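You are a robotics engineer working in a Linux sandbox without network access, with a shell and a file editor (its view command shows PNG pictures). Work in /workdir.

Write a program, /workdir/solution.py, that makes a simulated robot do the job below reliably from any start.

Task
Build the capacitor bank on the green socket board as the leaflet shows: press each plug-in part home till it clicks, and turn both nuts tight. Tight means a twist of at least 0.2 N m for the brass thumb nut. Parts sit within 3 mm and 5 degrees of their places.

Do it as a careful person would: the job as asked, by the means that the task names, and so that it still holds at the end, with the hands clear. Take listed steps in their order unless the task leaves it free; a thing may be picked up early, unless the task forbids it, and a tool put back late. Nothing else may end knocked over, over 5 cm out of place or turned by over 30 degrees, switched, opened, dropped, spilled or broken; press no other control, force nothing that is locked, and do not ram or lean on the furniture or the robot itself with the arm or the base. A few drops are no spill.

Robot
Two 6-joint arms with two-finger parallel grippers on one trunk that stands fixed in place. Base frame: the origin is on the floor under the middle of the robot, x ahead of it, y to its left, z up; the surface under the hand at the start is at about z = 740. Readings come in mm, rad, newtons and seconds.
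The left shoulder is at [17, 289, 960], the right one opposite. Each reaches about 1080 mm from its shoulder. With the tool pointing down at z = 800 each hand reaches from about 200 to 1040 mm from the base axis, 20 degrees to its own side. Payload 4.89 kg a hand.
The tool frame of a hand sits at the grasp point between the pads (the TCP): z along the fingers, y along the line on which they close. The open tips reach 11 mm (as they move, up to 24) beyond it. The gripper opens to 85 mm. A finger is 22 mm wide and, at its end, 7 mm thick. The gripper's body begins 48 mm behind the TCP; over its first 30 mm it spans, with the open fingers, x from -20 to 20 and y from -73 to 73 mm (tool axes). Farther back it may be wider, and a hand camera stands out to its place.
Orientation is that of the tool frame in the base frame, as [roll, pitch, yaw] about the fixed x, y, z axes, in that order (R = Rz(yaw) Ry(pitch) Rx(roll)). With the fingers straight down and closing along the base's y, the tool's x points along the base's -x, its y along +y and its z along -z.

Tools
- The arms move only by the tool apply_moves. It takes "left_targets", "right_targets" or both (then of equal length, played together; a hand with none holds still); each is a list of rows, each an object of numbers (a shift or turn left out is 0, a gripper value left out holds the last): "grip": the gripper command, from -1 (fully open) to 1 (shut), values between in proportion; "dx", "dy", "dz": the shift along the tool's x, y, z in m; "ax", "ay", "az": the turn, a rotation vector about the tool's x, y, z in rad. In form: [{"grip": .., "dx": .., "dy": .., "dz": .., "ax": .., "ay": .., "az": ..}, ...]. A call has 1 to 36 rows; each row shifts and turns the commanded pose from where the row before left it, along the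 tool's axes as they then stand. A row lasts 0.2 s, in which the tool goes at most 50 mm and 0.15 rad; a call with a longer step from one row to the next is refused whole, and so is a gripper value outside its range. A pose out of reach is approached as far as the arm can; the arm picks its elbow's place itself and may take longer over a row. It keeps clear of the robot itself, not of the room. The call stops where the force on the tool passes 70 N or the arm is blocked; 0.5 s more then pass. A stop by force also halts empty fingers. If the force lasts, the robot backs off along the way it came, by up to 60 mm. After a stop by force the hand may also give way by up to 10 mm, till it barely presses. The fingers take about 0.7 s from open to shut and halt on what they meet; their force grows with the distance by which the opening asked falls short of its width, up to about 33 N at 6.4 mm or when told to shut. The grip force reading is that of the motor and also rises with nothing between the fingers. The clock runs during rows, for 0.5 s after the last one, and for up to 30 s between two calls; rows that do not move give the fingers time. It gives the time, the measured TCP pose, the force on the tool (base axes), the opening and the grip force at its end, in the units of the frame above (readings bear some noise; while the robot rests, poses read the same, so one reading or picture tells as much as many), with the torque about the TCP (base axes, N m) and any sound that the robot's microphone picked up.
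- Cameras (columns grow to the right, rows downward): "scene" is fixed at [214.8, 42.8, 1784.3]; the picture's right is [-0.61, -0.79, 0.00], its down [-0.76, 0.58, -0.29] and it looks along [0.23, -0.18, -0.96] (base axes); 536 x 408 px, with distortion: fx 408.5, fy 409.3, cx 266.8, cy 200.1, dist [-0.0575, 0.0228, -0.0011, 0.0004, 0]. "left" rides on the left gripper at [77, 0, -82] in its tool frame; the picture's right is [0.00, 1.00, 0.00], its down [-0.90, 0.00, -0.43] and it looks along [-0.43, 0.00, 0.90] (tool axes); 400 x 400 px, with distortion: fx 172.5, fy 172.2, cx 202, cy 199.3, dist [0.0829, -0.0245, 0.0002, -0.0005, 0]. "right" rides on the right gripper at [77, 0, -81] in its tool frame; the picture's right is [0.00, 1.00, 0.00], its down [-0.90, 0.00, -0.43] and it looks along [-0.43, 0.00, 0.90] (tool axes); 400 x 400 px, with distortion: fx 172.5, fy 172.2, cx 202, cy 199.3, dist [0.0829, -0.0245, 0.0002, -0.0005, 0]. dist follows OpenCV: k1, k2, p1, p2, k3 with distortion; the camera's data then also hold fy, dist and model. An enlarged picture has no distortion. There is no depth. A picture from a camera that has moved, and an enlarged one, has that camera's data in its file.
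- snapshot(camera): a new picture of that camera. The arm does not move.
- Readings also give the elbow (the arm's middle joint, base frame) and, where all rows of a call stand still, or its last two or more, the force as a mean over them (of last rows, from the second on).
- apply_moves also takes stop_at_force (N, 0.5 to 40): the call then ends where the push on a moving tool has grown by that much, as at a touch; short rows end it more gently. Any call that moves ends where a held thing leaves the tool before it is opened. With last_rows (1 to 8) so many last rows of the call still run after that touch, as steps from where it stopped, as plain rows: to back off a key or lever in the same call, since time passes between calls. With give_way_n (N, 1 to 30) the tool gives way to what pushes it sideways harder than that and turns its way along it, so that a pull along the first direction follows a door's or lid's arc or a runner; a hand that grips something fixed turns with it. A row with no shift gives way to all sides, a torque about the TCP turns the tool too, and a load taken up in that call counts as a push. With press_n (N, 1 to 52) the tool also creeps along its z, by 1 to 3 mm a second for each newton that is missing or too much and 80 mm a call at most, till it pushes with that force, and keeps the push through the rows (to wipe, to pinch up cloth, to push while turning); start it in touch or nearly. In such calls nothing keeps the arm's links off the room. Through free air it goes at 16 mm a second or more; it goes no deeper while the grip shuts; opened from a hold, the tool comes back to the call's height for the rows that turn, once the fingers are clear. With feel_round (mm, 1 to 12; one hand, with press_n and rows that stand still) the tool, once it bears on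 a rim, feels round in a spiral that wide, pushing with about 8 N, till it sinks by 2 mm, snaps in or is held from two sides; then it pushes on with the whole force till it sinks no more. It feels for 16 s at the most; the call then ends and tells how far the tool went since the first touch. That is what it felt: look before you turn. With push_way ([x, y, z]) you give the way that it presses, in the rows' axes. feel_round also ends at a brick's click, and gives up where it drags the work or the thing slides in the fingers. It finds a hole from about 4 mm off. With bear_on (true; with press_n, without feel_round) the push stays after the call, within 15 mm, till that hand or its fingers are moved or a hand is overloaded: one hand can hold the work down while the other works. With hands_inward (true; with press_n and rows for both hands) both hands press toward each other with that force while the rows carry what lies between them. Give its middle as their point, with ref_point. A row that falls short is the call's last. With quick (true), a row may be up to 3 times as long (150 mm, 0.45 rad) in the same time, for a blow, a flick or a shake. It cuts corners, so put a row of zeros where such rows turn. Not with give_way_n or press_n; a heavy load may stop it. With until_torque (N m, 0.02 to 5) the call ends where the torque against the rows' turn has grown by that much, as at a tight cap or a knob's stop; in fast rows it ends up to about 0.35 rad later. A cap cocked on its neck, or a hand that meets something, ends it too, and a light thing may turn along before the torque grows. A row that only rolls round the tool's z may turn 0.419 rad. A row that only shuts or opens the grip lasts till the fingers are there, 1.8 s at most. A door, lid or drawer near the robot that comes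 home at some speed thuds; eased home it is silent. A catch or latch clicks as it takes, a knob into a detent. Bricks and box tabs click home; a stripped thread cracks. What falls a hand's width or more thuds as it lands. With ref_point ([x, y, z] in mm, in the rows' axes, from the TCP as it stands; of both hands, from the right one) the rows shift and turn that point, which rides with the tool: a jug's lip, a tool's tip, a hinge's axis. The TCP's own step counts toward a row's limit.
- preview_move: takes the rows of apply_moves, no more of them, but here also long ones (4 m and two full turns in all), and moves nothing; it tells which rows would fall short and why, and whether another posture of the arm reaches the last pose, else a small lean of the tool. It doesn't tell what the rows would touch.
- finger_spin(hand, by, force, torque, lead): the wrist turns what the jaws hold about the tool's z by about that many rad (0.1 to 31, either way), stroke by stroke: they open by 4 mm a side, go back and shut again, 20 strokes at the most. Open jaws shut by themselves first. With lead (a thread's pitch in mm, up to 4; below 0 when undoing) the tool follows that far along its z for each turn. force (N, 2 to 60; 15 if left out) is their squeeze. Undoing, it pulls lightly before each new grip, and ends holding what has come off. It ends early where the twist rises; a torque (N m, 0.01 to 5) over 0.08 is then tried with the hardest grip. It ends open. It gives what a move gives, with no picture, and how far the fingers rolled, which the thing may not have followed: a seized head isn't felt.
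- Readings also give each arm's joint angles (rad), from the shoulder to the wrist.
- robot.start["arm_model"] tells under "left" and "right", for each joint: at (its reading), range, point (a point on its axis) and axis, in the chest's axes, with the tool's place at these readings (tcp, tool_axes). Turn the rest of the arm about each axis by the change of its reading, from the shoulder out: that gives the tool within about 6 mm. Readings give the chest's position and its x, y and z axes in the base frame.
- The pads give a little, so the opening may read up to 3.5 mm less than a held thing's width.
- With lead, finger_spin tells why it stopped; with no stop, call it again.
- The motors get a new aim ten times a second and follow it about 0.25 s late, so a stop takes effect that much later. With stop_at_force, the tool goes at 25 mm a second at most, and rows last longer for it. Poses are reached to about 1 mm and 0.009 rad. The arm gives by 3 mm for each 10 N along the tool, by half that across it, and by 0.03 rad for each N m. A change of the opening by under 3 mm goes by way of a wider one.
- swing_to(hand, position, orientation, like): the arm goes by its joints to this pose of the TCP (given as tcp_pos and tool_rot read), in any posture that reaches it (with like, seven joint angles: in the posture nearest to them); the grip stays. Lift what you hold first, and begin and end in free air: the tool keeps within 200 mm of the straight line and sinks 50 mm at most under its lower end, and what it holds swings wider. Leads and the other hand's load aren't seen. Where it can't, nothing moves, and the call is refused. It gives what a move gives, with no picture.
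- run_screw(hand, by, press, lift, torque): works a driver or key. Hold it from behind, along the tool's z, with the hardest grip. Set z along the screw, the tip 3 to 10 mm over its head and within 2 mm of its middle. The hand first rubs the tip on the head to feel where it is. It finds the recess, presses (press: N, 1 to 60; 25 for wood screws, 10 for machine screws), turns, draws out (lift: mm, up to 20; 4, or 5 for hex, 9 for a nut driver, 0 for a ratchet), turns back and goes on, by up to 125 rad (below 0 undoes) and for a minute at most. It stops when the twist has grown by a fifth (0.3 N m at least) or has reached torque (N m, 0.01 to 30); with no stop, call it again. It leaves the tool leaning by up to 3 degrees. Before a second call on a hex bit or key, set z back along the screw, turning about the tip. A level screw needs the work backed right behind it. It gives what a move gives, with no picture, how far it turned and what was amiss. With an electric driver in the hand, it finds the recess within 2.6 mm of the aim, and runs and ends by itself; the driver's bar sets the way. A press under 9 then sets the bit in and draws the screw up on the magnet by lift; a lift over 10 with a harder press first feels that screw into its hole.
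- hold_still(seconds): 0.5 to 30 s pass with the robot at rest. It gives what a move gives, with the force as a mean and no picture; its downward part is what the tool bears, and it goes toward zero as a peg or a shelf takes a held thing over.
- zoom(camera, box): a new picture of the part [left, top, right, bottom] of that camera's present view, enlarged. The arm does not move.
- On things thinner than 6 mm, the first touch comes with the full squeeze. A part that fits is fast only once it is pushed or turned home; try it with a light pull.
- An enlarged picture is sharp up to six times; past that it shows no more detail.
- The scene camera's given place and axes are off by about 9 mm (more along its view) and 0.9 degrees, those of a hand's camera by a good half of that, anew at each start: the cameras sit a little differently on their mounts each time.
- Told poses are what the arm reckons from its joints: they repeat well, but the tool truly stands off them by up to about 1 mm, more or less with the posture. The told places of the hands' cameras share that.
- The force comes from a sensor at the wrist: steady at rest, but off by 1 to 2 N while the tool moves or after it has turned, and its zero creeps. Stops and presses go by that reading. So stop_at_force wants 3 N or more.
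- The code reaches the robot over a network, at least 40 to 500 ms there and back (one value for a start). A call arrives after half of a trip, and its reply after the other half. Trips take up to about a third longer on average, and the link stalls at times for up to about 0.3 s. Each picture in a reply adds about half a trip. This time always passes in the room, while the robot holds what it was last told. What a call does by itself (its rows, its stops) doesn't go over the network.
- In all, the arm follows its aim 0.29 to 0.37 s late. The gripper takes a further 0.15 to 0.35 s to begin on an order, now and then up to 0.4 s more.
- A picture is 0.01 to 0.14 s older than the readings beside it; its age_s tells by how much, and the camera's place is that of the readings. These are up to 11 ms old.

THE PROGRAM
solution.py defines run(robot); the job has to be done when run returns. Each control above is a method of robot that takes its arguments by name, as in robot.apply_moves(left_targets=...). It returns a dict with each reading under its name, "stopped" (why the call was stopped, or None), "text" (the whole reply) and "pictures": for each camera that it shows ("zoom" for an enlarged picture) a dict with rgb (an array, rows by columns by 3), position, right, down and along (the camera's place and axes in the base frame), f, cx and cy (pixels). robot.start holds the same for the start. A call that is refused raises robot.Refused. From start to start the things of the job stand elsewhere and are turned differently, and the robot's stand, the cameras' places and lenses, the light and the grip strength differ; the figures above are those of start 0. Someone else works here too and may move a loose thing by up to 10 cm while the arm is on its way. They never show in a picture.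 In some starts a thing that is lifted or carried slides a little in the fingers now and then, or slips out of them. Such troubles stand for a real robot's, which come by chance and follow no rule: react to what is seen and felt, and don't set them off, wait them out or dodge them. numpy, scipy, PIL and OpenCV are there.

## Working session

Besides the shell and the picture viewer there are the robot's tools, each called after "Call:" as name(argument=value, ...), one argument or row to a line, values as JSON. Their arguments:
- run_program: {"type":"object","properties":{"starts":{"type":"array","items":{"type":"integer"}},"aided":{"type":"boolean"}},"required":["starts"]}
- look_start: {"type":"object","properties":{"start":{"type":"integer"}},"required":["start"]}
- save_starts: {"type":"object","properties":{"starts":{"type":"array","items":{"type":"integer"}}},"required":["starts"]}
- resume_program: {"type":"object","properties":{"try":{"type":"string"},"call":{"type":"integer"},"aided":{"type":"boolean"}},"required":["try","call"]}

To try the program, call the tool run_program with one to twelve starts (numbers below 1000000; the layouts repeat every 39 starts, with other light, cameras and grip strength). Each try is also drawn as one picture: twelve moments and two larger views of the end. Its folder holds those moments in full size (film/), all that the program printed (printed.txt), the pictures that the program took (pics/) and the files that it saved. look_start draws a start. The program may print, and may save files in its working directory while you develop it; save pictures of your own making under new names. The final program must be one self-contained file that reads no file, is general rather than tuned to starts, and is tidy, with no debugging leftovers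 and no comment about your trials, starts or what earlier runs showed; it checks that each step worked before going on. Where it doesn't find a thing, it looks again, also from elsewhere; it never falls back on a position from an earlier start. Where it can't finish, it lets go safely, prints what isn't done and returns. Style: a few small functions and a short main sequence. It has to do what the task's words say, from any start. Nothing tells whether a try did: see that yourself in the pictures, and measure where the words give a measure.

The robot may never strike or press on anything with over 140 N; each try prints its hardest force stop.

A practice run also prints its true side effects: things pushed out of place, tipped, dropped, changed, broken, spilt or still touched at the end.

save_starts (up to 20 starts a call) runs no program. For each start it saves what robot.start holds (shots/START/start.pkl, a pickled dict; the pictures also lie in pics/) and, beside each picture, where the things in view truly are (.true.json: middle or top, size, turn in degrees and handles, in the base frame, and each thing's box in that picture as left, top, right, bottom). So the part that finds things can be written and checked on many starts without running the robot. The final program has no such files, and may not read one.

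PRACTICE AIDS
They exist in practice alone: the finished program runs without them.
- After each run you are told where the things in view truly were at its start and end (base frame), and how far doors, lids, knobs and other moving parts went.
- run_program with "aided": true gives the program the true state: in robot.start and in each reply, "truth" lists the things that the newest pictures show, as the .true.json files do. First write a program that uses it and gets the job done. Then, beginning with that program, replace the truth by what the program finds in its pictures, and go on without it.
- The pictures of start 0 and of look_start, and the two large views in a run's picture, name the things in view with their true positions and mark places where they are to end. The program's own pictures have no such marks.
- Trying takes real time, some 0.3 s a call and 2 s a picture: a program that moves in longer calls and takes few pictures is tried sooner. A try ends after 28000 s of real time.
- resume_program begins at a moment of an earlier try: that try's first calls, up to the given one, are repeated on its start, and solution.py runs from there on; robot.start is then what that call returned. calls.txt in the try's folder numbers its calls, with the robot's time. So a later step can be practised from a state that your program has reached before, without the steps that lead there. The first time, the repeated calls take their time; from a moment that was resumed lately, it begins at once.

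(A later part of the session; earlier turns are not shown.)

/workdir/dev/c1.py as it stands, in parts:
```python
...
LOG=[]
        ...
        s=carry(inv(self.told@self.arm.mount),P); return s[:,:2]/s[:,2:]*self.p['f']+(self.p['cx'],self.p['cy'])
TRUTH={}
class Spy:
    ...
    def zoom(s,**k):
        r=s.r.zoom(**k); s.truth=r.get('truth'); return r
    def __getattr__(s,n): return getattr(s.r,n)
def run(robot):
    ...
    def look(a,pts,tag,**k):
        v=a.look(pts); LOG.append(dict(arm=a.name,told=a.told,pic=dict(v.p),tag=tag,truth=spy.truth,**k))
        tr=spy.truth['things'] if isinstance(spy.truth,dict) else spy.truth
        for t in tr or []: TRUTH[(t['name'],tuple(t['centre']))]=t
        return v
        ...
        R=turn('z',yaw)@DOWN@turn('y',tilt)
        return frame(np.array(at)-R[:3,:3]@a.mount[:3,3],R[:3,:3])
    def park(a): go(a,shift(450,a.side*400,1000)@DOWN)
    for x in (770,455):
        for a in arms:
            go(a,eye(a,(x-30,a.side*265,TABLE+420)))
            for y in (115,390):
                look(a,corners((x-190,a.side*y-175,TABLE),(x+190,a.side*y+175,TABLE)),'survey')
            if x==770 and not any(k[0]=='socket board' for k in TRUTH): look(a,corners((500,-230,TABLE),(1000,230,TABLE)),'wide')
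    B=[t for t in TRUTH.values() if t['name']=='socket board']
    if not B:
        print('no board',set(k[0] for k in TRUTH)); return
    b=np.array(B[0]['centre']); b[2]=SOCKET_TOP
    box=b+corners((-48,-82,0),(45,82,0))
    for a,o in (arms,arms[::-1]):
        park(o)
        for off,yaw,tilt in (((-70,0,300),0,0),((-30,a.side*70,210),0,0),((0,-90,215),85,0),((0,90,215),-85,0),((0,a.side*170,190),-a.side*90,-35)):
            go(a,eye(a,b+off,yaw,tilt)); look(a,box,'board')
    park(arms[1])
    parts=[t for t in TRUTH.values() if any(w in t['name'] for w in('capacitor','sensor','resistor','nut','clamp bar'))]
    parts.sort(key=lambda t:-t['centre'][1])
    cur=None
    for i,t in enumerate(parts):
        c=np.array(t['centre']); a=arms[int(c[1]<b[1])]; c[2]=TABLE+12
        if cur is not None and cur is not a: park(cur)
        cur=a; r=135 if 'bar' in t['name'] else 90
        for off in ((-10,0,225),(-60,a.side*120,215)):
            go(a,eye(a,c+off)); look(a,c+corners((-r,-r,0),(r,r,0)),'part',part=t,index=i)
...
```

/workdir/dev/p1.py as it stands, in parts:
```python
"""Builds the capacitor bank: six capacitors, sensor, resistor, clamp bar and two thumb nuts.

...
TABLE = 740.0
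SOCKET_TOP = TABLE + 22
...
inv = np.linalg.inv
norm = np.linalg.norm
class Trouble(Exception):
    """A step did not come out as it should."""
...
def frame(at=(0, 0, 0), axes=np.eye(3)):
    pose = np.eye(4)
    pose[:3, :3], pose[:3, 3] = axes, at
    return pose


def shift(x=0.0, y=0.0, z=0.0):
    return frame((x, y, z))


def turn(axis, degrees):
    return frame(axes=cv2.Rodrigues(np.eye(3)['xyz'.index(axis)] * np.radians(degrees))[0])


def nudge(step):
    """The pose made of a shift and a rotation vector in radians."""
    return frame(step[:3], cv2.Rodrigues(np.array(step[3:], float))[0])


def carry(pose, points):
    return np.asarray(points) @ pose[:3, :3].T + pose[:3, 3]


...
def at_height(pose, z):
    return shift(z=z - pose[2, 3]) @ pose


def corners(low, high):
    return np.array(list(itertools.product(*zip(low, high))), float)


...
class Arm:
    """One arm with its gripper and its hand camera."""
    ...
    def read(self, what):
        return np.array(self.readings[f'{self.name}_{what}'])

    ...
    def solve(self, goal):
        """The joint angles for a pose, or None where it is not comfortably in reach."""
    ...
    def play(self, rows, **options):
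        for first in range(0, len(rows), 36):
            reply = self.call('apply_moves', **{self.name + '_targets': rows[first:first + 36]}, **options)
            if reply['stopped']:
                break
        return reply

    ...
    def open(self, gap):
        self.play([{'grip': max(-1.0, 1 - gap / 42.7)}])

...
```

View /workdir/view/a.png

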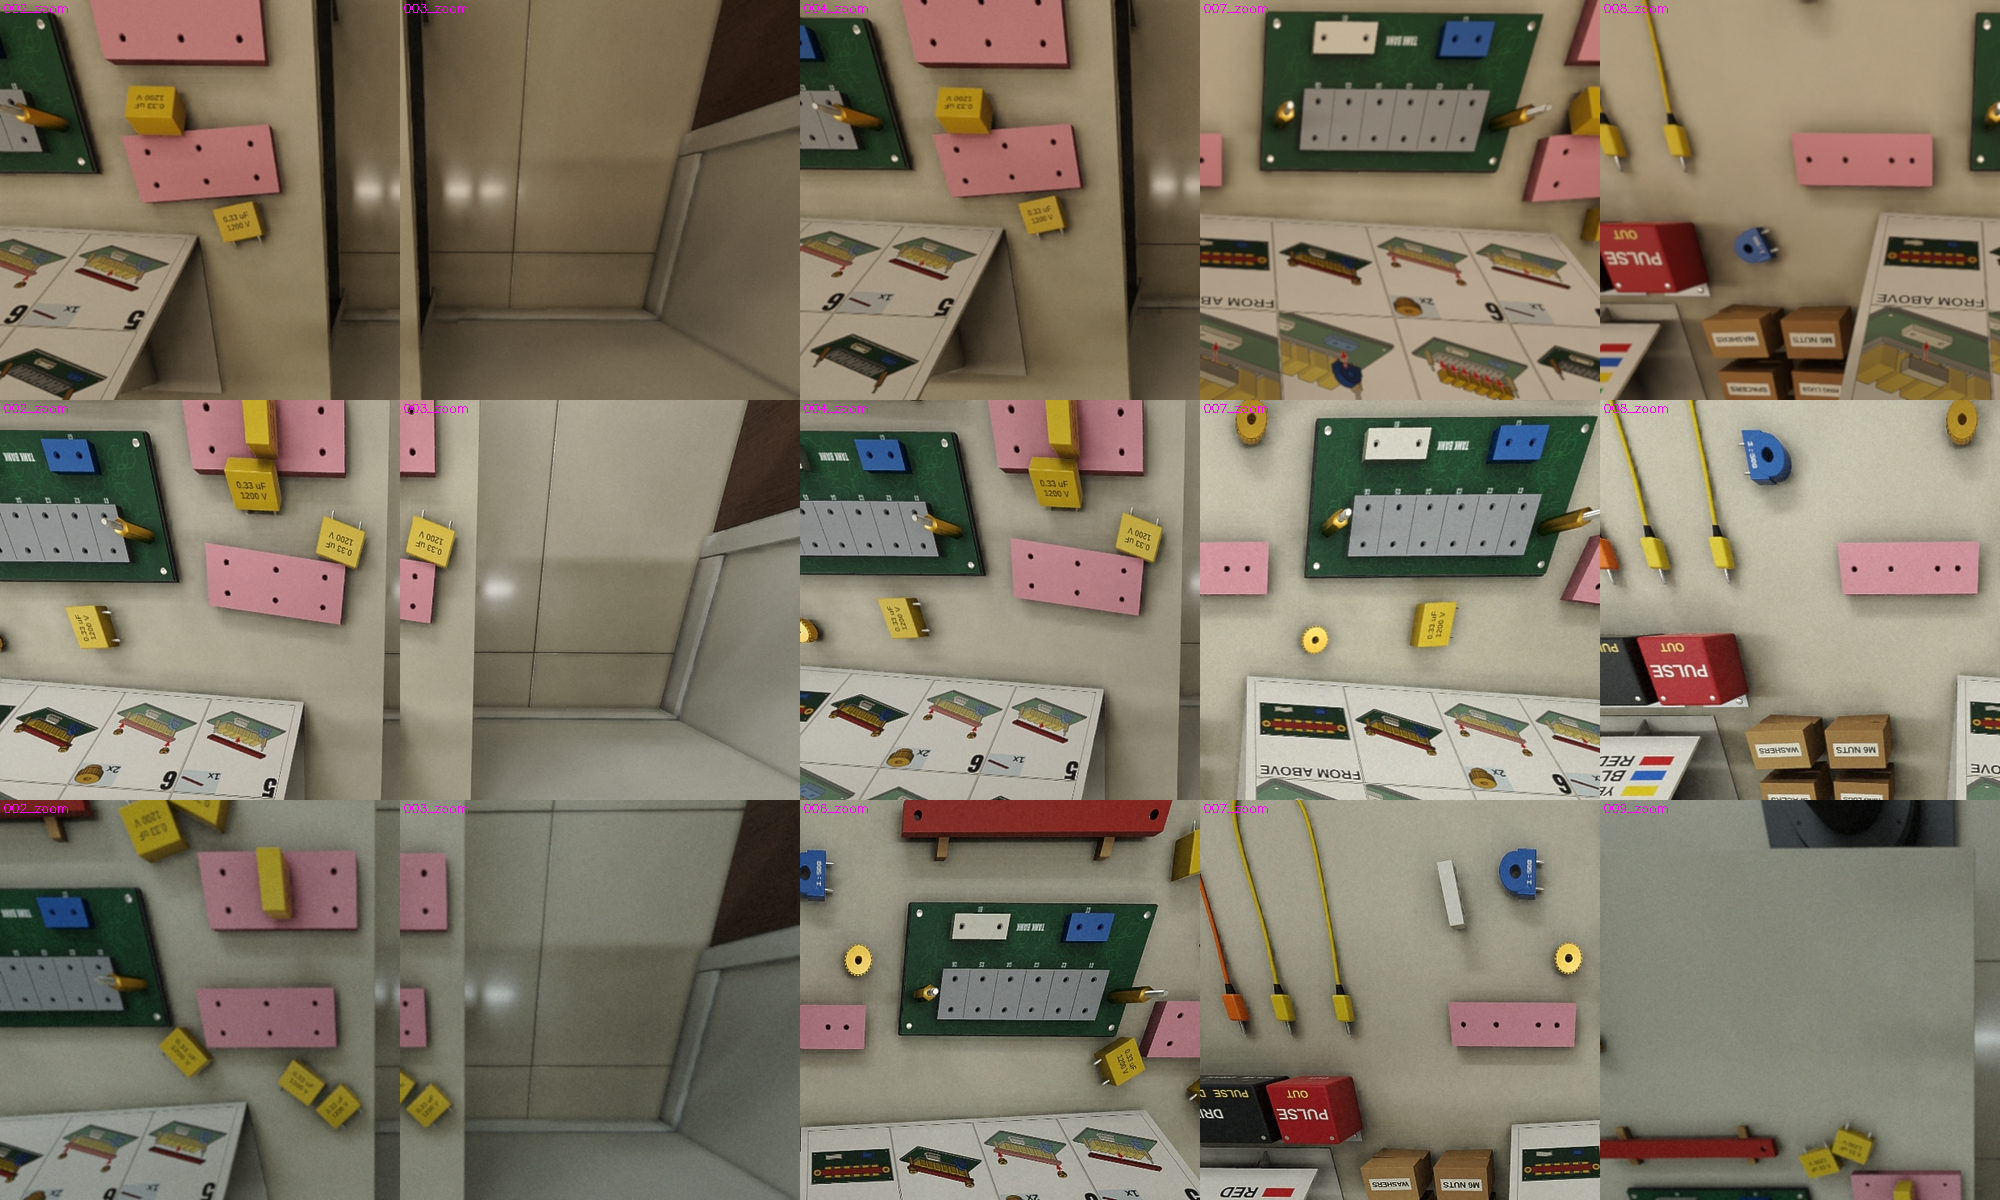

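```bash
cd /workdir; cat > dev/p2.py <<'EOF'


# ---------------------------------------------------------------- shapes

class Prism:
    """A convex profile drawn out along z and put in place, with points along its edges."""

    def __init__(self, profile, low, high, place=np.eye(4), spacing=3.0):
        up = np.array([0.0, 0, 1])
        ring = np.c_[profile, np.zeros(len(profile))]
        ahead = np.roll(ring, -1, axis=0)
        sides = np.cross(ahead - ring, up) / norm(ahead - ring, axis=1, keepdims=True)
        self.vertices = carry(place, np.r_[ring + low * up, ring + high * up])
        self.normals = np.r_[sides, [up, -up]] @ place[:3, :3].T
        self.reaches = (self.vertices @ self.normals.T).max(0)
        rows = []
        for a, b, side, before in zip(ring, ahead, sides, np.roll(sides, 1, axis=0)):
            for start, end, other in ((a + low * up, b + low * up, -up), (a + high * up, b + high * up, up),
                                      (a + low * up, a + high * up, before)):
                count = max(1, round(norm(end - start) / spacing))
                rows += [(start + (end - start) * (i + 0.5) / count, (end - start) / norm(end - start), other, side)
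                         for i in range(count)]
        self.edges = np.array(rows) @ place[:3, :3].T   # point, direction and the two faces' normals
        self.edges[:, 0] += place[:3, 3]

    def distance(self, points):
        """How far points lie outside at least; below zero inside."""
        return (points @ self.normals.T - self.reaches).max(-1)


def block(low, high, place=np.eye(4), spacing=3.0):
    return Prism(corners(low[:2], high[:2])[[0, 2, 3, 1]], low[2], high[2], place, spacing)


def rod(radius, low, high, place=np.eye(4), facets=24):
    angles = np.arange(facets) * 2 * np.pi / facets
    return Prism(radius * np.c_[np.cos(angles), np.sin(angles)], low, high, place)


def lettering(lines, half_thickness):
    """Points on both broad faces of a part, and how much ink its label has at each."""
    half, top = max(line[1] for line in lines) + 1, max(line[3] for line in lines) + 1
    low = min(line[2] for line in lines) - 1
    x, z = np.meshgrid(np.arange(-half, half, 0.5), np.arange(low, top, 0.5))
    ink = np.zeros(x.shape, np.float32)
    for text, half_width, foot, head in lines:
        paper = cv2.putText(np.zeros((90, 700), np.uint8), text, (10, 70), cv2.FONT_HERSHEY_SIMPLEX, 2, 255, 7)
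        left, upper, width, height = cv2.boundingRect(paper)
        spots = np.dstack([left + (x / half_width + 1) * width / 2, upper + (head - z) / (head - foot) * height])
        ink += cv2.remap(cv2.GaussianBlur(paper, (0, 0), 4), spots.astype(np.float32), None, cv2.INTER_LINEAR)
    front = np.c_[x.ravel(), np.full(x.size, -half_thickness), z.ravel()]
    return (front, front * (-1, -1, 1)), ink.ravel()


class Kind:
    """A sort of part. Its frame sits in the middle of its underside: x along its width, z up."""

    def __init__(self, name, colour, bodies, bores=(), pin_x=None, label=None):
        self.name, self.colour, self.bodies, self.label = name, colour, bodies, label
        self.pins = [rod(1.5, -8, 0, shift(x), 12) for x in ((-pin_x, pin_x) if pin_x else ())]
        self.vertices = np.concatenate([body.vertices for body in bodies])
        self.tips = np.concatenate([solid.vertices for solid in bodies + self.pins])
        self.middle = (self.vertices.min(0) + self.vertices.max(0)) / 2
        self.size = np.ptp(self.vertices, axis=0)
        edges = np.concatenate([body.edges for body in bodies])
        for own, other in ((2, 3), (3, 2)):
            edges = edges[self.distance(edges[:, 0] + 0.6 * edges[:, own] - 0.3 * edges[:, other]) > 0]
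        rims = [bore.edges[np.abs((bore.edges[:, 2] * bore.edges[:, 3]).sum(1)) < 0.1] for bore in bores]
        self.edges = np.concatenate([edges] + [rim[:, [0, 1, 2, 2]] for rim in rims])
        self.sharp = np.arange(len(self.edges)) >= len(edges)
        self.sharp[:len(edges)] = (edges[:, 2] * edges[:, 3]).sum(1) < 0.5

    def distance(self, points):
        return np.min([body.distance(points) for body in self.bodies], axis=0)

    def centre(self, pose):
        return carry(pose, self.middle)

    def spun(self, pose, rotation):
        """The pose turned about the part's own middle."""
        return pose @ frame(self.middle) @ rotation @ frame(-self.middle)

    def resting(self, rotation, x, y):
        """The part turned so, with its middle at x, y and its lowest point on the table."""
        middle = carry(rotation, self.middle)
        return shift(x - middle[0], y - middle[1], TABLE - carry(rotation, self.tips)[:, 2].min()) @ rotation


ACROSS = shift(z=19) @ turn('x', 90)
CAPACITOR = Kind('capacitor', 'yellow', [block((-21, -10, 0), (21, 10, 32))], pin_x=14,
                 label=lettering([('0.33 uF', 13.2, 18.5, 24), ('1200 V', 12, 10, 15.5)], 10))
SENSOR = Kind('sensor', 'blue', [block((-17, -8, 0), (17, 8, 16.5)), rod(15, -8, 8, ACROSS)],
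              bores=[rod(5, -8, 8, ACROSS, 12)], pin_x=10)
RESISTOR = Kind('resistor', 'white', [block((-24, -7, 0), (24, 7, 18))], pin_x=18)
BAR = Kind('clamp bar', 'red', [block((-114, -11, 0), (114, 11, 10), spacing=5)],
           bores=[rod(3.65, 0, 10, shift(x), 12) for x in (-102, 102)])
NUT = Kind('thumb nut', 'brass', [rod(13, 6, 18), rod(9, 0, 6)], bores=[rod(3, 0, 18, facets=12)])

# The board's frame sits in its middle at the height of the sockets' tops, y along the capacitors' row.
CAPACITOR_SEATS = [shift(20, y) for y in (70, 42, 14, -14, -42, -70)]
SENSOR_SEAT = shift(-38, 52) @ turn('z', 90)
RESISTOR_SEAT = shift(-38, -52) @ turn('z', 90)
BAR_SEAT = shift(20, 0, 33) @ turn('z', 90)
NUT_SEATS = [shift(20, y, 43) for y in (102, -102)]
HOLES = np.array([carry(seat, (side * pin_x, 0, -0.3)) for side in (-1, 1) for seat, pin_x in
                  [(seat, 14) for seat in CAPACITOR_SEATS] + [(SENSOR_SEAT, 10), (RESISTOR_SEAT, 18)]])


# ---------------------------------------------------------------- pictures

def ramp(values, zero, one):
    return np.clip((values - zero) / (one - zero), 0, 1)


COLOURS = {   # from how much redder and yellower than the table a pixel is, and how much brighter
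    'yellow': lambda red, yellow, bright: ramp(yellow, 0.35, 0.65) * ramp(red, 0.5, 0.35),
    'brass': lambda red, yellow, bright: ramp(yellow + ramp(bright, 0, 0.3) * 0.2, 0.2, 0.45) * ramp(red, 0.55, 0.4),
    'blue': lambda red, yellow, bright: ramp(-red, 0.1, 0.25) * ramp(-yellow, 0.15, 0.35),
    'red': lambda red, yellow, bright: ramp(red, 0.55, 0.8) * ramp(yellow, 0.5, 0.3),
    'green': lambda red, yellow, bright: ramp(-red, 0.1, 0.25) * ramp(yellow, -0.2, -0.1),
    'pink': lambda red, yellow, bright: ramp(red, 0.1, 0.2) * ramp(red, 0.7, 0.6) * ramp(yellow, 0.05, -0.05),
    'white': lambda red, yellow, bright: (ramp(-yellow - red, 0.02, 0.07) * ramp(np.hypot(red, yellow), 0.3, 0.2)
                                          * ramp(bright, -0.5, 0)),
    'table': lambda red, yellow, bright: ramp(np.hypot(red, yellow * 0.6), 0.16, 0.1) * ramp(bright, -1.5, -1.2),
    'marked': lambda red, yellow, bright: ramp(np.hypot(red, yellow), 0.03, 0.07),
}


class View:
    """A picture from a hand camera, with the pose that the hand had."""

    def __init__(self, arm, picture):
        self.arm, self.told = arm, arm.told
        self.focus, self.centre = picture['f'], (picture['cx'], picture['cy'])
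        self.rgb = cv2.GaussianBlur(picture['rgb'].astype(np.float32), (0, 0), 0.7)
        logs = np.log(cv2.GaussianBlur(self.rgb, (0, 0), 0.8) + 8)
        self.tints = np.dstack([logs[..., 0] - logs[..., 1], logs[..., 1] - logs[..., 2],
                                logs[..., 1] - np.percentile(logs[..., 1], 65)]).astype(np.float32)
        self.masks = {}

    @property
    def camera(self):
        return frame(self.arm.offset) @ self.told @ self.arm.mount

    def project(self, points):
        seen = carry(inv(self.camera), points)
        return seen[..., :2] / np.maximum(seen[..., 2:], 1) * self.focus + self.centre

    def sample(self, image, points):
        """The image's values where these points appear; not a number outside the picture."""
        spots = self.project(points).astype(np.float32)
        values = cv2.remap(image, spots.reshape(-1, spots.shape[-2], 2), None, cv2.INTER_LINEAR,
                           borderValue=(np.nan,) * 4)
        return values.reshape(spots.shape[:-1] + image.shape[2:])

    def mask(self, colour):
        if colour not in self.masks:
            tints = self.tints - np.r_[self.arm.table_tint, 0].astype(np.float32)
            self.masks[colour] = COLOURS[colour](*tints.transpose(2, 0, 1)).astype(np.float32)
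        return self.masks[colour]

    def pixel(self, point):
        """The size of a pixel at this point."""
        return carry(inv(self.camera), point)[2] / self.focus

    def dark_spots(self, radius):
        """The middles of small dark spots of about this radius in pixels."""
        grey = self.rgb.max(axis=2)
        disc = cv2.getStructuringElement(cv2.MORPH_ELLIPSE, (int(radius * 5) | 1,) * 2)
        depth = 1 - grey / np.maximum(cv2.morphologyEx(grey, cv2.MORPH_CLOSE, disc), 30)
        labels, count = ndimage.label(depth > 0.4)
        areas = np.bincount(labels.ravel()) / (np.pi * radius ** 2)
        wanted = [i for i in range(1, count + 1) if 0.2 < areas[i] < 4]
        return np.reshape(ndimage.center_of_mass(depth - 0.35, labels, wanted), (-1, 2))[:, ::-1]


class Plan:
    """How much of a colour the views show over a stretch of the table, seen from above."""
    CELL = 2.0

    def __init__(self, views, colour, low, high, z, hidden=None):
        self.low = np.array(low[:2], float)
        x, y = np.meshgrid(*(np.arange(a, b, self.CELL) for a, b in zip(low[:2], high[:2])), indexing='ij')
        self.points = np.dstack([x, y, np.full(x.shape, z)])
        layers = np.array([view.sample(view.mask(colour), self.points) for view in views])
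        if hidden:
            layers[np.array([hidden(view.camera[:3, 3], self.points) for view in views])] = np.nan
        self.values = (np.nansum(layers, 0) / np.maximum(np.isfinite(layers).sum(0), 1)).astype(np.float32)

    def match(self, outline, yaws, margin=6):
        """For each cell, how well the outline fits there with a free margin round it, and at which yaw."""
        half = int((norm(outline[:, :2], axis=1).max() + margin) / self.CELL) + 2
        disc = cv2.getStructuringElement(cv2.MORPH_ELLIPSE, (2 * int(margin / self.CELL) + 1,) * 2)
        scores = []
        for yaw in yaws:
            hull = cv2.convexHull(((carry(turn('z', yaw), outline)[:, 1::-1] / self.CELL + half) * 16).astype(np.int32))
            inner = cv2.fillConvexPoly(np.zeros((2 * half + 1,) * 2, np.float32), hull, 1, shift=4)
            ring = cv2.dilate(inner, disc) - inner
            scores.append(cv2.filter2D(self.values, -1, inner / inner.sum() - 0.6 * ring / ring.sum(),
                                       borderType=cv2.BORDER_CONSTANT))
        return np.max(scores, axis=0), np.array(yaws)[np.argmax(scores, axis=0)]

    def best(self, half_x, half_y, yaws, margin):
        """The pose and the score of the rectangle that fits best."""
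        scores, turns = self.match(corners((-half_x, -half_y, 0), (half_x, half_y, 0)), yaws, margin)
        cell = np.unravel_index(scores.argmax(), scores.shape)
        return frame(self.points[cell]) @ turn('z', turns[cell]), scores[cell]


# ---------------------------------------------------------------- fitting parts to pictures

def visible_edges(kind, pose, view):
    """Points on the edges that the view shows, the way across each, its weight, and whether it is outline."""
    points, along, one, other = kind.edges.transpose(1, 0, 2)
    rays = carry(inv(pose), view.camera[:3, 3]) - points
    rays /= norm(rays, axis=1, keepdims=True)
    facing = ((one * rays).sum(1) > 0) * 1 + ((other * rays).sum(1) > 0)
    shown = (facing == 1) | ((facing == 2) & kind.sharp)
    if len(kind.bodies) > 1:
        shown &= kind.distance(points + rays * np.array([2, 5, 9, 15])[:, None, None]).min(0) > -0.3
    across = np.cross(along, rays)
    weights = norm(across, axis=1) + 1e-9
    across *= (np.where((across * (one + other)).sum(1) < 0, -1, 1) / weights)[:, None]
    return carry(pose, points[shown]), across[shown] @ pose[:3, :3].T, weights[shown], facing[shown] == 1


def edge_strength(view, colour, points, across, outline, offsets, half):
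    """How strong an edge of a thing of this colour each point has, at each offset across it."""
    inner, outer = (points[:, None] + across[:, None] * (offsets + side * half)[:, None] for side in (-1, 1))
    strength = norm(view.sample(view.rgb, inner) - view.sample(view.rgb, outer), axis=2) / 30
    if colour not in (None, 'white'):
        within, beyond = (view.sample(view.mask(colour), line) for line in (inner, outer))
        strength *= np.where(outline[:, None], ramp(within, 0, 0.6) * (1 - 0.5 * ramp(beyond, 0.7, 1)),
                             ramp(np.maximum(within, beyond), 0, 0.6))
    return strength


def refine(kind, pose, views, play=(10, 10, 6, 20, 20, 20), axes=np.eye(4), reaches=(7, 7, 5, 5, 3, 3, 2, 1.3, 1.3)):
    """Moves the pose till the part's edges lie on those in the views; play tells how free it is along the axes."""
    stiffness = np.diag(1 / np.r_[play[:3], np.radians(play[3:])] ** 2)
    gone = np.zeros(6)
    for reach in reaches:
        pivot = frame(kind.centre(pose), axes[:3, :3])
        slopes, misses, trusts = [], [], []
        for view in views:
            points, across, weights, outline = visible_edges(kind, pose, view)
            pixel = view.pixel(pivot[:3, 3])
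            offsets = np.linspace(-1, 1, 25) * max(reach, 2 * pixel)
            strength = np.nan_to_num(edge_strength(view, kind.colour, points, across, outline, offsets,
                                                   max(1.3 * pixel, reach / 8)))
            best = (np.sqrt(strength) * np.exp(-0.35 * np.linspace(-1, 1, 25) ** 2)).argmax(1)
            local = across @ pivot[:3, :3]
            slopes.append(np.c_[local, np.cross(carry(inv(pivot), points), local)])
            misses.append(offsets[best])
            trusts.append(weights * ramp(strength[np.arange(len(best)), best], 0.25, 1.2))
        slopes, misses, trusts = (np.concatenate(parts) for parts in (slopes, misses, trusts))
        step = np.zeros(6)
        for scale in (reach, reach / 3, reach / 4):
            weighted = slopes.T * trusts / (1 + ((misses - slopes @ step) / scale) ** 2) / 4
            step = np.linalg.solve(weighted @ slopes + stiffness, weighted @ misses - stiffness @ gone)
        gone += step
        pose = pivot @ nudge(step) @ inv(pivot) @ pose
    return pose


def agreement(kind, pose, views):
    """From 0 to 1, how well the part's edges and colour show in the views at this pose."""
    edges, fills = [], []
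    for view in views:
        points, across, weights, outline = visible_edges(kind, pose, view)
        pixel = view.pixel(kind.centre(pose))
        offsets = np.array([-1, 0, 1]) * (0.2 + 0.5 * pixel)
        strength = edge_strength(view, kind.colour, points, across, outline, offsets, 1.3 * pixel).max(1)
        seen = np.isfinite(strength)
        if seen.mean() > 0.6:
            edges.append(np.average(ramp(strength[seen], 0.2, 0.9), weights=weights[seen]))
            inside = kind.centre(pose) + (points - kind.centre(pose)) * np.array([0.5, 0.65, 0.8])[:, None, None]
            fills.append(np.nanmean(view.sample(view.mask(kind.colour), inside)))
    full = 0.35 if kind.colour == 'white' else 0.9
    return np.mean(edges) * ramp(np.mean(fills), 0, full) if edges else 0.0


def pin_evidence(kind, pose, views):
    """How clearly the pins and the label show where this pose has them."""
    evidence = 0.0
    for view in views:
        eye = carry(inv(pose), view.camera[:3, 3])
        for pin in kind.pins:
            points = pin.vertices.mean(0) + np.outer((-2.5, -1, 0.5, 2), (0, 0, 1))
            rays = (eye - points) / norm(eye - points, axis=1, keepdims=True)
            free = kind.distance(points + rays * np.arange(2, 40, 3)[:, None, None]).min(0) > 0.5
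            across = np.cross((0, 0, 1), rays)
            across = across / norm(across, axis=1, keepdims=True) @ pose[:3, :3].T
            strength = np.nan_to_num(edge_strength(view, None, carry(pose, points), across, None,
                                                   np.linspace(-2.5, 2.5, 11), 0.8))
            both_sides = np.minimum(strength[:, :5].max(1), strength[:, 6:].max(1))
            evidence += np.mean(free * (ramp(both_sides, 0.3, 1.2) - 0.35)) / 2
        if kind.label and abs(eye[1]) > 0.4 * norm(eye):
            faces, ink = kind.label
            shade = view.sample(view.rgb, carry(pose, faces[int(eye[1] > 0)]))[:, 0]
            if np.isfinite(shade).all() and shade.std() > 0:
                evidence += np.corrcoef(-shade, ink)[0, 1] - 0.2
    return evidence / len(views)


def merit(kind, pose, views):
    """Ranks the poses of a part: they must match the views and must not reach into the table."""
    sunk = TABLE - carry(pose, kind.tips)[:, 2].min()
    return (agreement(kind, pose, views) + 0.25 * pin_evidence(kind, pose, views) + 0.02 * pose[2, 2]
            - 0.03 * max(sunk - 2, 0))


def flips(kind, pose):
    return [pose, kind.spun(pose, turn('y', 180))] if kind.pins and len(kind.bodies) == 1 else [pose]


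def find_parts(kind, views, low, high, hidden=None, most=12):
    """The parts of this kind on a stretch of the table, as (agreement, pose), the best first."""
    plan = Plan(views, kind.colour, low, high, TABLE + 16, hidden)
    tilts = [turn('x', a) for a in ((0, 90) if kind is BAR else (0, 55, 90, 125, 180))]
    tilts += [] if kind in (BAR, NUT) else [turn('y', 90)]
    yaws = np.arange(0, 180, 3) if kind is BAR else np.arange(0, 360, 15)
    matches = [plan.match(carry(tilt, kind.vertices - kind.middle), yaws) for tilt in tilts]
    overall = np.max([scores for scores, _ in matches], axis=0)
    peaks = np.argwhere((overall == ndimage.maximum_filter(overall, 9)) & (overall > 0.3))
    found = []
    for i, j in sorted(peaks, key=lambda cell: -overall[tuple(cell)])[:most]:
        near = [view for view in views if np.isfinite(view.sample(view.rgb, plan.points[i, j][None])).all()]
        window = np.s_[max(i - 3, 0):i + 4, max(j - 3, 0):j + 4]
        poses = []
        for tilt, (scores, turns) in zip(tilts, matches):
            cell = np.unravel_index(scores[window].argmax(), scores[window].shape)
            for flip in (0,) if kind is BAR else (0, 180):
                seed = kind.resting(turn('z', turns[window][cell] + flip) @ tilt, *plan.points[window][cell][:2])
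                poses += flips(kind, refine(kind, seed, near))
        pose = max(poses, key=lambda pose: merit(kind, pose, near))
        found.append((agreement(kind, pose, near), pose))
    distinct = []
    for score, pose in sorted(found, key=lambda item: -item[0]):
        if all(kind.distance(carry(inv(other), kind.centre(pose))) > 3 for _, other in distinct):
            distinct.append((score, pose))
    return distinct


# ---------------------------------------------------------------- the board and the cameras

def match_holes(view, board):
    """Which of the board's holes the view shows, and where."""
    pixel = view.pixel(board[:3, 3])
    expected, spots = view.project(carry(board, HOLES)), view.dark_spots(1.7 / pixel)
    slides = (spots[:, None] - expected).reshape(-1, 2)
    slides = slides[norm(slides, axis=1) * pixel < 20]
    if not len(slides):
        return np.zeros(0, int), np.zeros((0, 2))
    gaps = norm(expected[:, None] + slides[:, None, None] - spots, axis=3) * pixel
    gaps = gaps[np.minimum(gaps.min(2), 5).sum(1).argmin()]
    matched = np.flatnonzero(gaps.min(1) < 4)
    return matched, spots[gaps.argmin(1)[matched]]


def calibrate(arms, views, board):
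    """Fits the board's pose, both cameras' mounts and the offset between the arms to the holes seen."""
    mounts = [arm.mount for arm in arms]
    spread = np.r_[50, 50, 1, 5, ([5] * 3 + [0.01] * 3) * 2, [0.7] * 3]

    def adopt(values):
        for arm, mount, change in zip(arms, mounts, (values[4:10], values[10:16])):
            arm.mount, arm.offset = mount @ nudge(change), values[16:] * arm.side / 2
        return frame(values[:3]) @ board @ turn('z', values[3])

    def misses(values):
        holes = carry(adopt(values), HOLES)
        return np.concatenate([(view.project(holes[which]) - spots).ravel() * view.pixel(board[:3, 3]) / 0.7
                               for view, (which, spots) in zip(views, sightings)] + [values / spread])

    values = np.zeros(len(spread))
    for _ in range(2):
        sightings = [match_holes(view, adopt(values)) for view in views]
        fit = least_squares(misses, values, x_scale=spread, loss='soft_l1')
        values = fit.x
    seen = min(np.median([len(which) for view, (which, _) in zip(views, sightings) if view.arm is arm]) for arm in arms)
    if seen < 12 or np.median(np.abs(fit.fun)) > 0.6:
        adopt(np.zeros(len(spread)))
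        raise Trouble('the board\'s holes do not show clearly')
    return adopt(values)


def learn_table_tint(arm, views):
    """Notes the colour that the table in front of the robot has in this arm's camera."""
    x, y = np.meshgrid(np.arange(320, 560, 4), np.arange(-50, 250, 4) * arm.side)
    points = np.dstack([x, y, np.full(x.shape, TABLE)])
    tints = np.concatenate([view.sample(view.tints, points) for view in views if view.arm is arm])
    arm.table_tint = np.nanmedian(tints, axis=(0, 1))[:2]
EOF
cat > dev/load.py <<'EOF'
import sys,pickle,glob,time,warnings
for p in ('p1','p2','p3'):
    try: exec(compile(open(f'/workdir/dev/{p}.py').read(),p,'exec'))
    except FileNotFoundError: pass
np.set_printoptions(precision=2,suppress=True,linewidth=170)
def files(): 
    d={}
    for f in sorted(glob.glob('/workdir/runs/*/data.pkl')): d[int(f.split('start')[1].split('/')[0])]=f
    return dict(sorted(d.items()))
def load(f,cal=True):
    D=pickle.load(open(f,'rb')); arms={n:Arm(None,n,D['start']) for n in('left','right')}
    for e in D['log']:
        v=View(arms[e['arm']],e['pic']); v.told=e['told']; e['view']=v
    D['arms']=list(arms.values()); D['V']=lambda tag:[e['view'] for e in D['log'] if e['tag']==tag]
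    for a in D['arms']: learn_table_tint(a,D['V']('survey'))
    if cal:
        b,s=Plan(D['V']('survey'),'green',(300,-400),(900,400),TABLE+10).best(60,120,np.arange(-30,31,2),10)
        D['rough']=(b,s); D['board']=calibrate(D['arms'],D['V']('board'),at_height(b,SOCKET_TOP))
    return D
def overlay(view,items,size=None,centre=None,scale=3):
    im=view.rgb.clip(0,255).astype(np.uint8)[:,:,::-1]
    o=np.zeros(2)
    if size:
        c=view.project(centre); h=size/2/view.pixel(centre); o=c-h; scale=scale*100/(2*h); n=int(2*h*scale+.5)
    else: n=400*scale
    im=cv2.warpAffine(im,np.array([[scale,0,-o[0]*scale],[0,scale,-o[1]*scale]]),(n,n),flags=cv2.INTER_CUBIC)
    for kind,pose in items:
        p,a,w,ol=visible_edges(kind,pose,view)
        for u,k in zip((view.project(p)-o)*scale,ol): cv2.circle(im,tuple(np.clip(u,-999,9999).round().astype(int)),1,(255,0,255) if k else (255,255,0),-1)
        for pin in kind.pins:
            u=(view.project(carry(pose,pin.vertices.mean(0)-[0,0,4]))-o)*scale; cv2.circle(im,tuple(np.clip(u,-999,9999).round().astype(int)),3,(0,0,255),1)
    return im
def mont(ims,cols,name='a'):
    H=max(i.shape[0] for i in ims); W=max(i.shape[1] for i in ims); rows=(len(ims)+cols-1)//cols
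    M=np.zeros((rows*H,cols*W,3),np.uint8)
    for k,i in enumerate(ims): M[k//cols*H:k//cols*H+i.shape[0],k%cols*W:k%cols*W+i.shape[1]]=i
    cv2.imwrite(f'/workdir/view/{name}.png',M)
KN={'yellow tank capacitor':CAPACITOR,'blue current sensor':SENSOR,'white bleeder resistor':RESISTOR,'red clamp bar':BAR,'brass thumb nut':NUT}
EOF
cat > dev/t1.py <<'EOF'
exec(open('/workdir/dev/load.py').read())
for s,f in files().items():
    t=time.time(); D=load(f); b=D['board']
    T={t['name']:t for t in D['truth']}
    print(s,'rough',D['rough'][0][:3,3],'%.2f'%D['rough'][1],'board',b[:3,3],'%.2f'%np.degrees(np.arctan2(b[1,0],b[0,0])),T.get('socket board',{}).get('centre'),[len(match_holes(v,b)[0]) for v in D['V']('board')],'off',D['arms'][0].offset*2,D['arms'][0].mount[:3,3],D['arms'][1].mount[:3,3],
      'res %.2f'%np.sqrt(np.mean(np.concatenate([((v.project(carry(b,HOLES)[w])-sp)*v.pixel(b[:3,3])).ravel()**2 for v in D['V']('board') for w,sp in [match_holes(v,b)]]))))
    p,sc=Plan(D['V']('survey'),'marked',(b[0,3]+70,-450),(b[0,3]+330,450),TABLE).best(20,210,np.arange(-20,21,1),14)
    print('    leaflet',carry(p,(-20+96.5,0,0)),np.degrees(np.arctan2(p[1,0],p[0,0]))-90,sc,T['leaflet']['centre'],T['leaflet']['yaw'],'%.1f s'%(time.time()-t))
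EOF
python3 dev/t1.py
```

```text
0 rough [ 644. -116.  750.] 0.53 board [ 649.91 -120.05  762.11] -0.07 [650.0, -120.0, 778.0] [16, 16, 16, 16, 16, 16, 16, 16, 16, 16] off [-1.64 -0.28 -0.19] [ 76.33   4.47 -74.04] [ 75.78  -1.17 -81.35] res 0.14
    leaflet [1032.41 -146.    740.  ] -90.0 0.58078384 [854.0, -128.0, 873.0] -92.0 1.5 s
8 rough [702. -70. 750.] 0.51 board [699.72 -70.09 762.09] -0.10 [700.0, -70.0, 778.0] [16, 16, 16, 16, 16, 16, 16, 16, 16, 16] off [0.1  0.67 0.49] [ 74.29  -0.64 -80.34] [ 77.45   3.35 -91.  ] res 0.15
    leaflet [866.22 238.   740.  ] -90.0 0.6303954 [951.0, -86.0, 873.0] -87.0 1.5 s
13 rough [598.  30. 750.] 0.57 board [599.91  29.73 762.16] -0.10 [600.0, 30.0, 778.0] [16, 16, 16, 16, 16, 16, 16, 16, 16, 16] off [-0.22  0.35 -0.1 ] [ 75.88   1.91 -79.76] [ 78.3   1.  -77.8] res 0.10
    leaflet [ 984.41 -240.    740.  ] -90.0 0.5093922 [866.0, 50.0, 873.0] -93.0 1.5 s
14 rough [650. -68. 750.] 0.48 board [650.57 -69.86 762.39] 0.12 [650.0, -70.0, 778.0] [16, 16, 16, 16, 16, 16, 16, 16, 16, 16] off [-0.8   0.17 -0.24] [ 81.84  -9.79 -91.68] [ 78.19   0.92 -75.32] res 0.17
    leaflet [1029.02 -242.67  740.  ] -92.0 0.5405951 [917.0, -44.0, 873.0] -94.0 1.4 s
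30 rough [600. -24. 750.] 0.47 board [599.31 -20.31 761.98] 0.09 [600.0, -20.0, 778.0] [16, 16, 16, 16, 16, 16, 16, 16, 16, 16] off [ 0.38  0.47 -0.18] [ 78.11  -0.4  -70.03] [ 80.91  -4.51 -83.02] res 0.19
    leaflet [ 875.62 -234.66  740.  ] -86.0 0.6164718 [857.0, -29.0, 873.0] -85.0 1.4 s
```

```bash
cd /workdir; python3 - <<'EOF'
s=open('dev/c1.py').read()
a=s.index('class View'); b=s.index('TRUTH={}')
s=s[:a]+s[b:]
s=s.replace("v=a.look(pts); LOG.append(dict(arm=a.name,told=a.told,pic=dict(v.p),","v=a.look(pts); VS.append(v); LOG.append(dict(arm=a.name,told=a.told,pic=dict(spy.pic),")
s=s.replace("s.truth=r.get('truth');","s.truth=r.get('truth'); s.pic=r['pictures']['zoom'];").replace("LOG=[]","LOG=[]; VS=[]")
a=s.index("    B=[t for"); b=s.index("    box=b+")
s=s[:a]+"""    for a in arms: learn_table_tint(a,VS)
    b=Plan(VS,'green',(300,-400),(900,400),TABLE+10).best(60,120,np.arange(-30,31,2),10)[0][:3,3]; b[2]=SOCKET_TOP
"""+s[b:]
s=s.replace("            if x==770 and not any(k[0]=='socket board' for k in TRUTH): look(a,corners((500,-230,TABLE),(1000,230,TABLE)),'wide')\n","            if x==770: look(a,corners((700,-300,TABLE),(900,300,TABLE+265)),'wide')\n")
open('dev/c1.py','w').write(s)
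EOF
sed -i 's/(\[5\] \* 3 + \[0.01\] \* 3)/([7] * 3 + [0.012] * 3)/' dev/p2.py
cat dev/p1.py dev/p2.py dev/c1.py > solution.py
```

```text
(no output)
```

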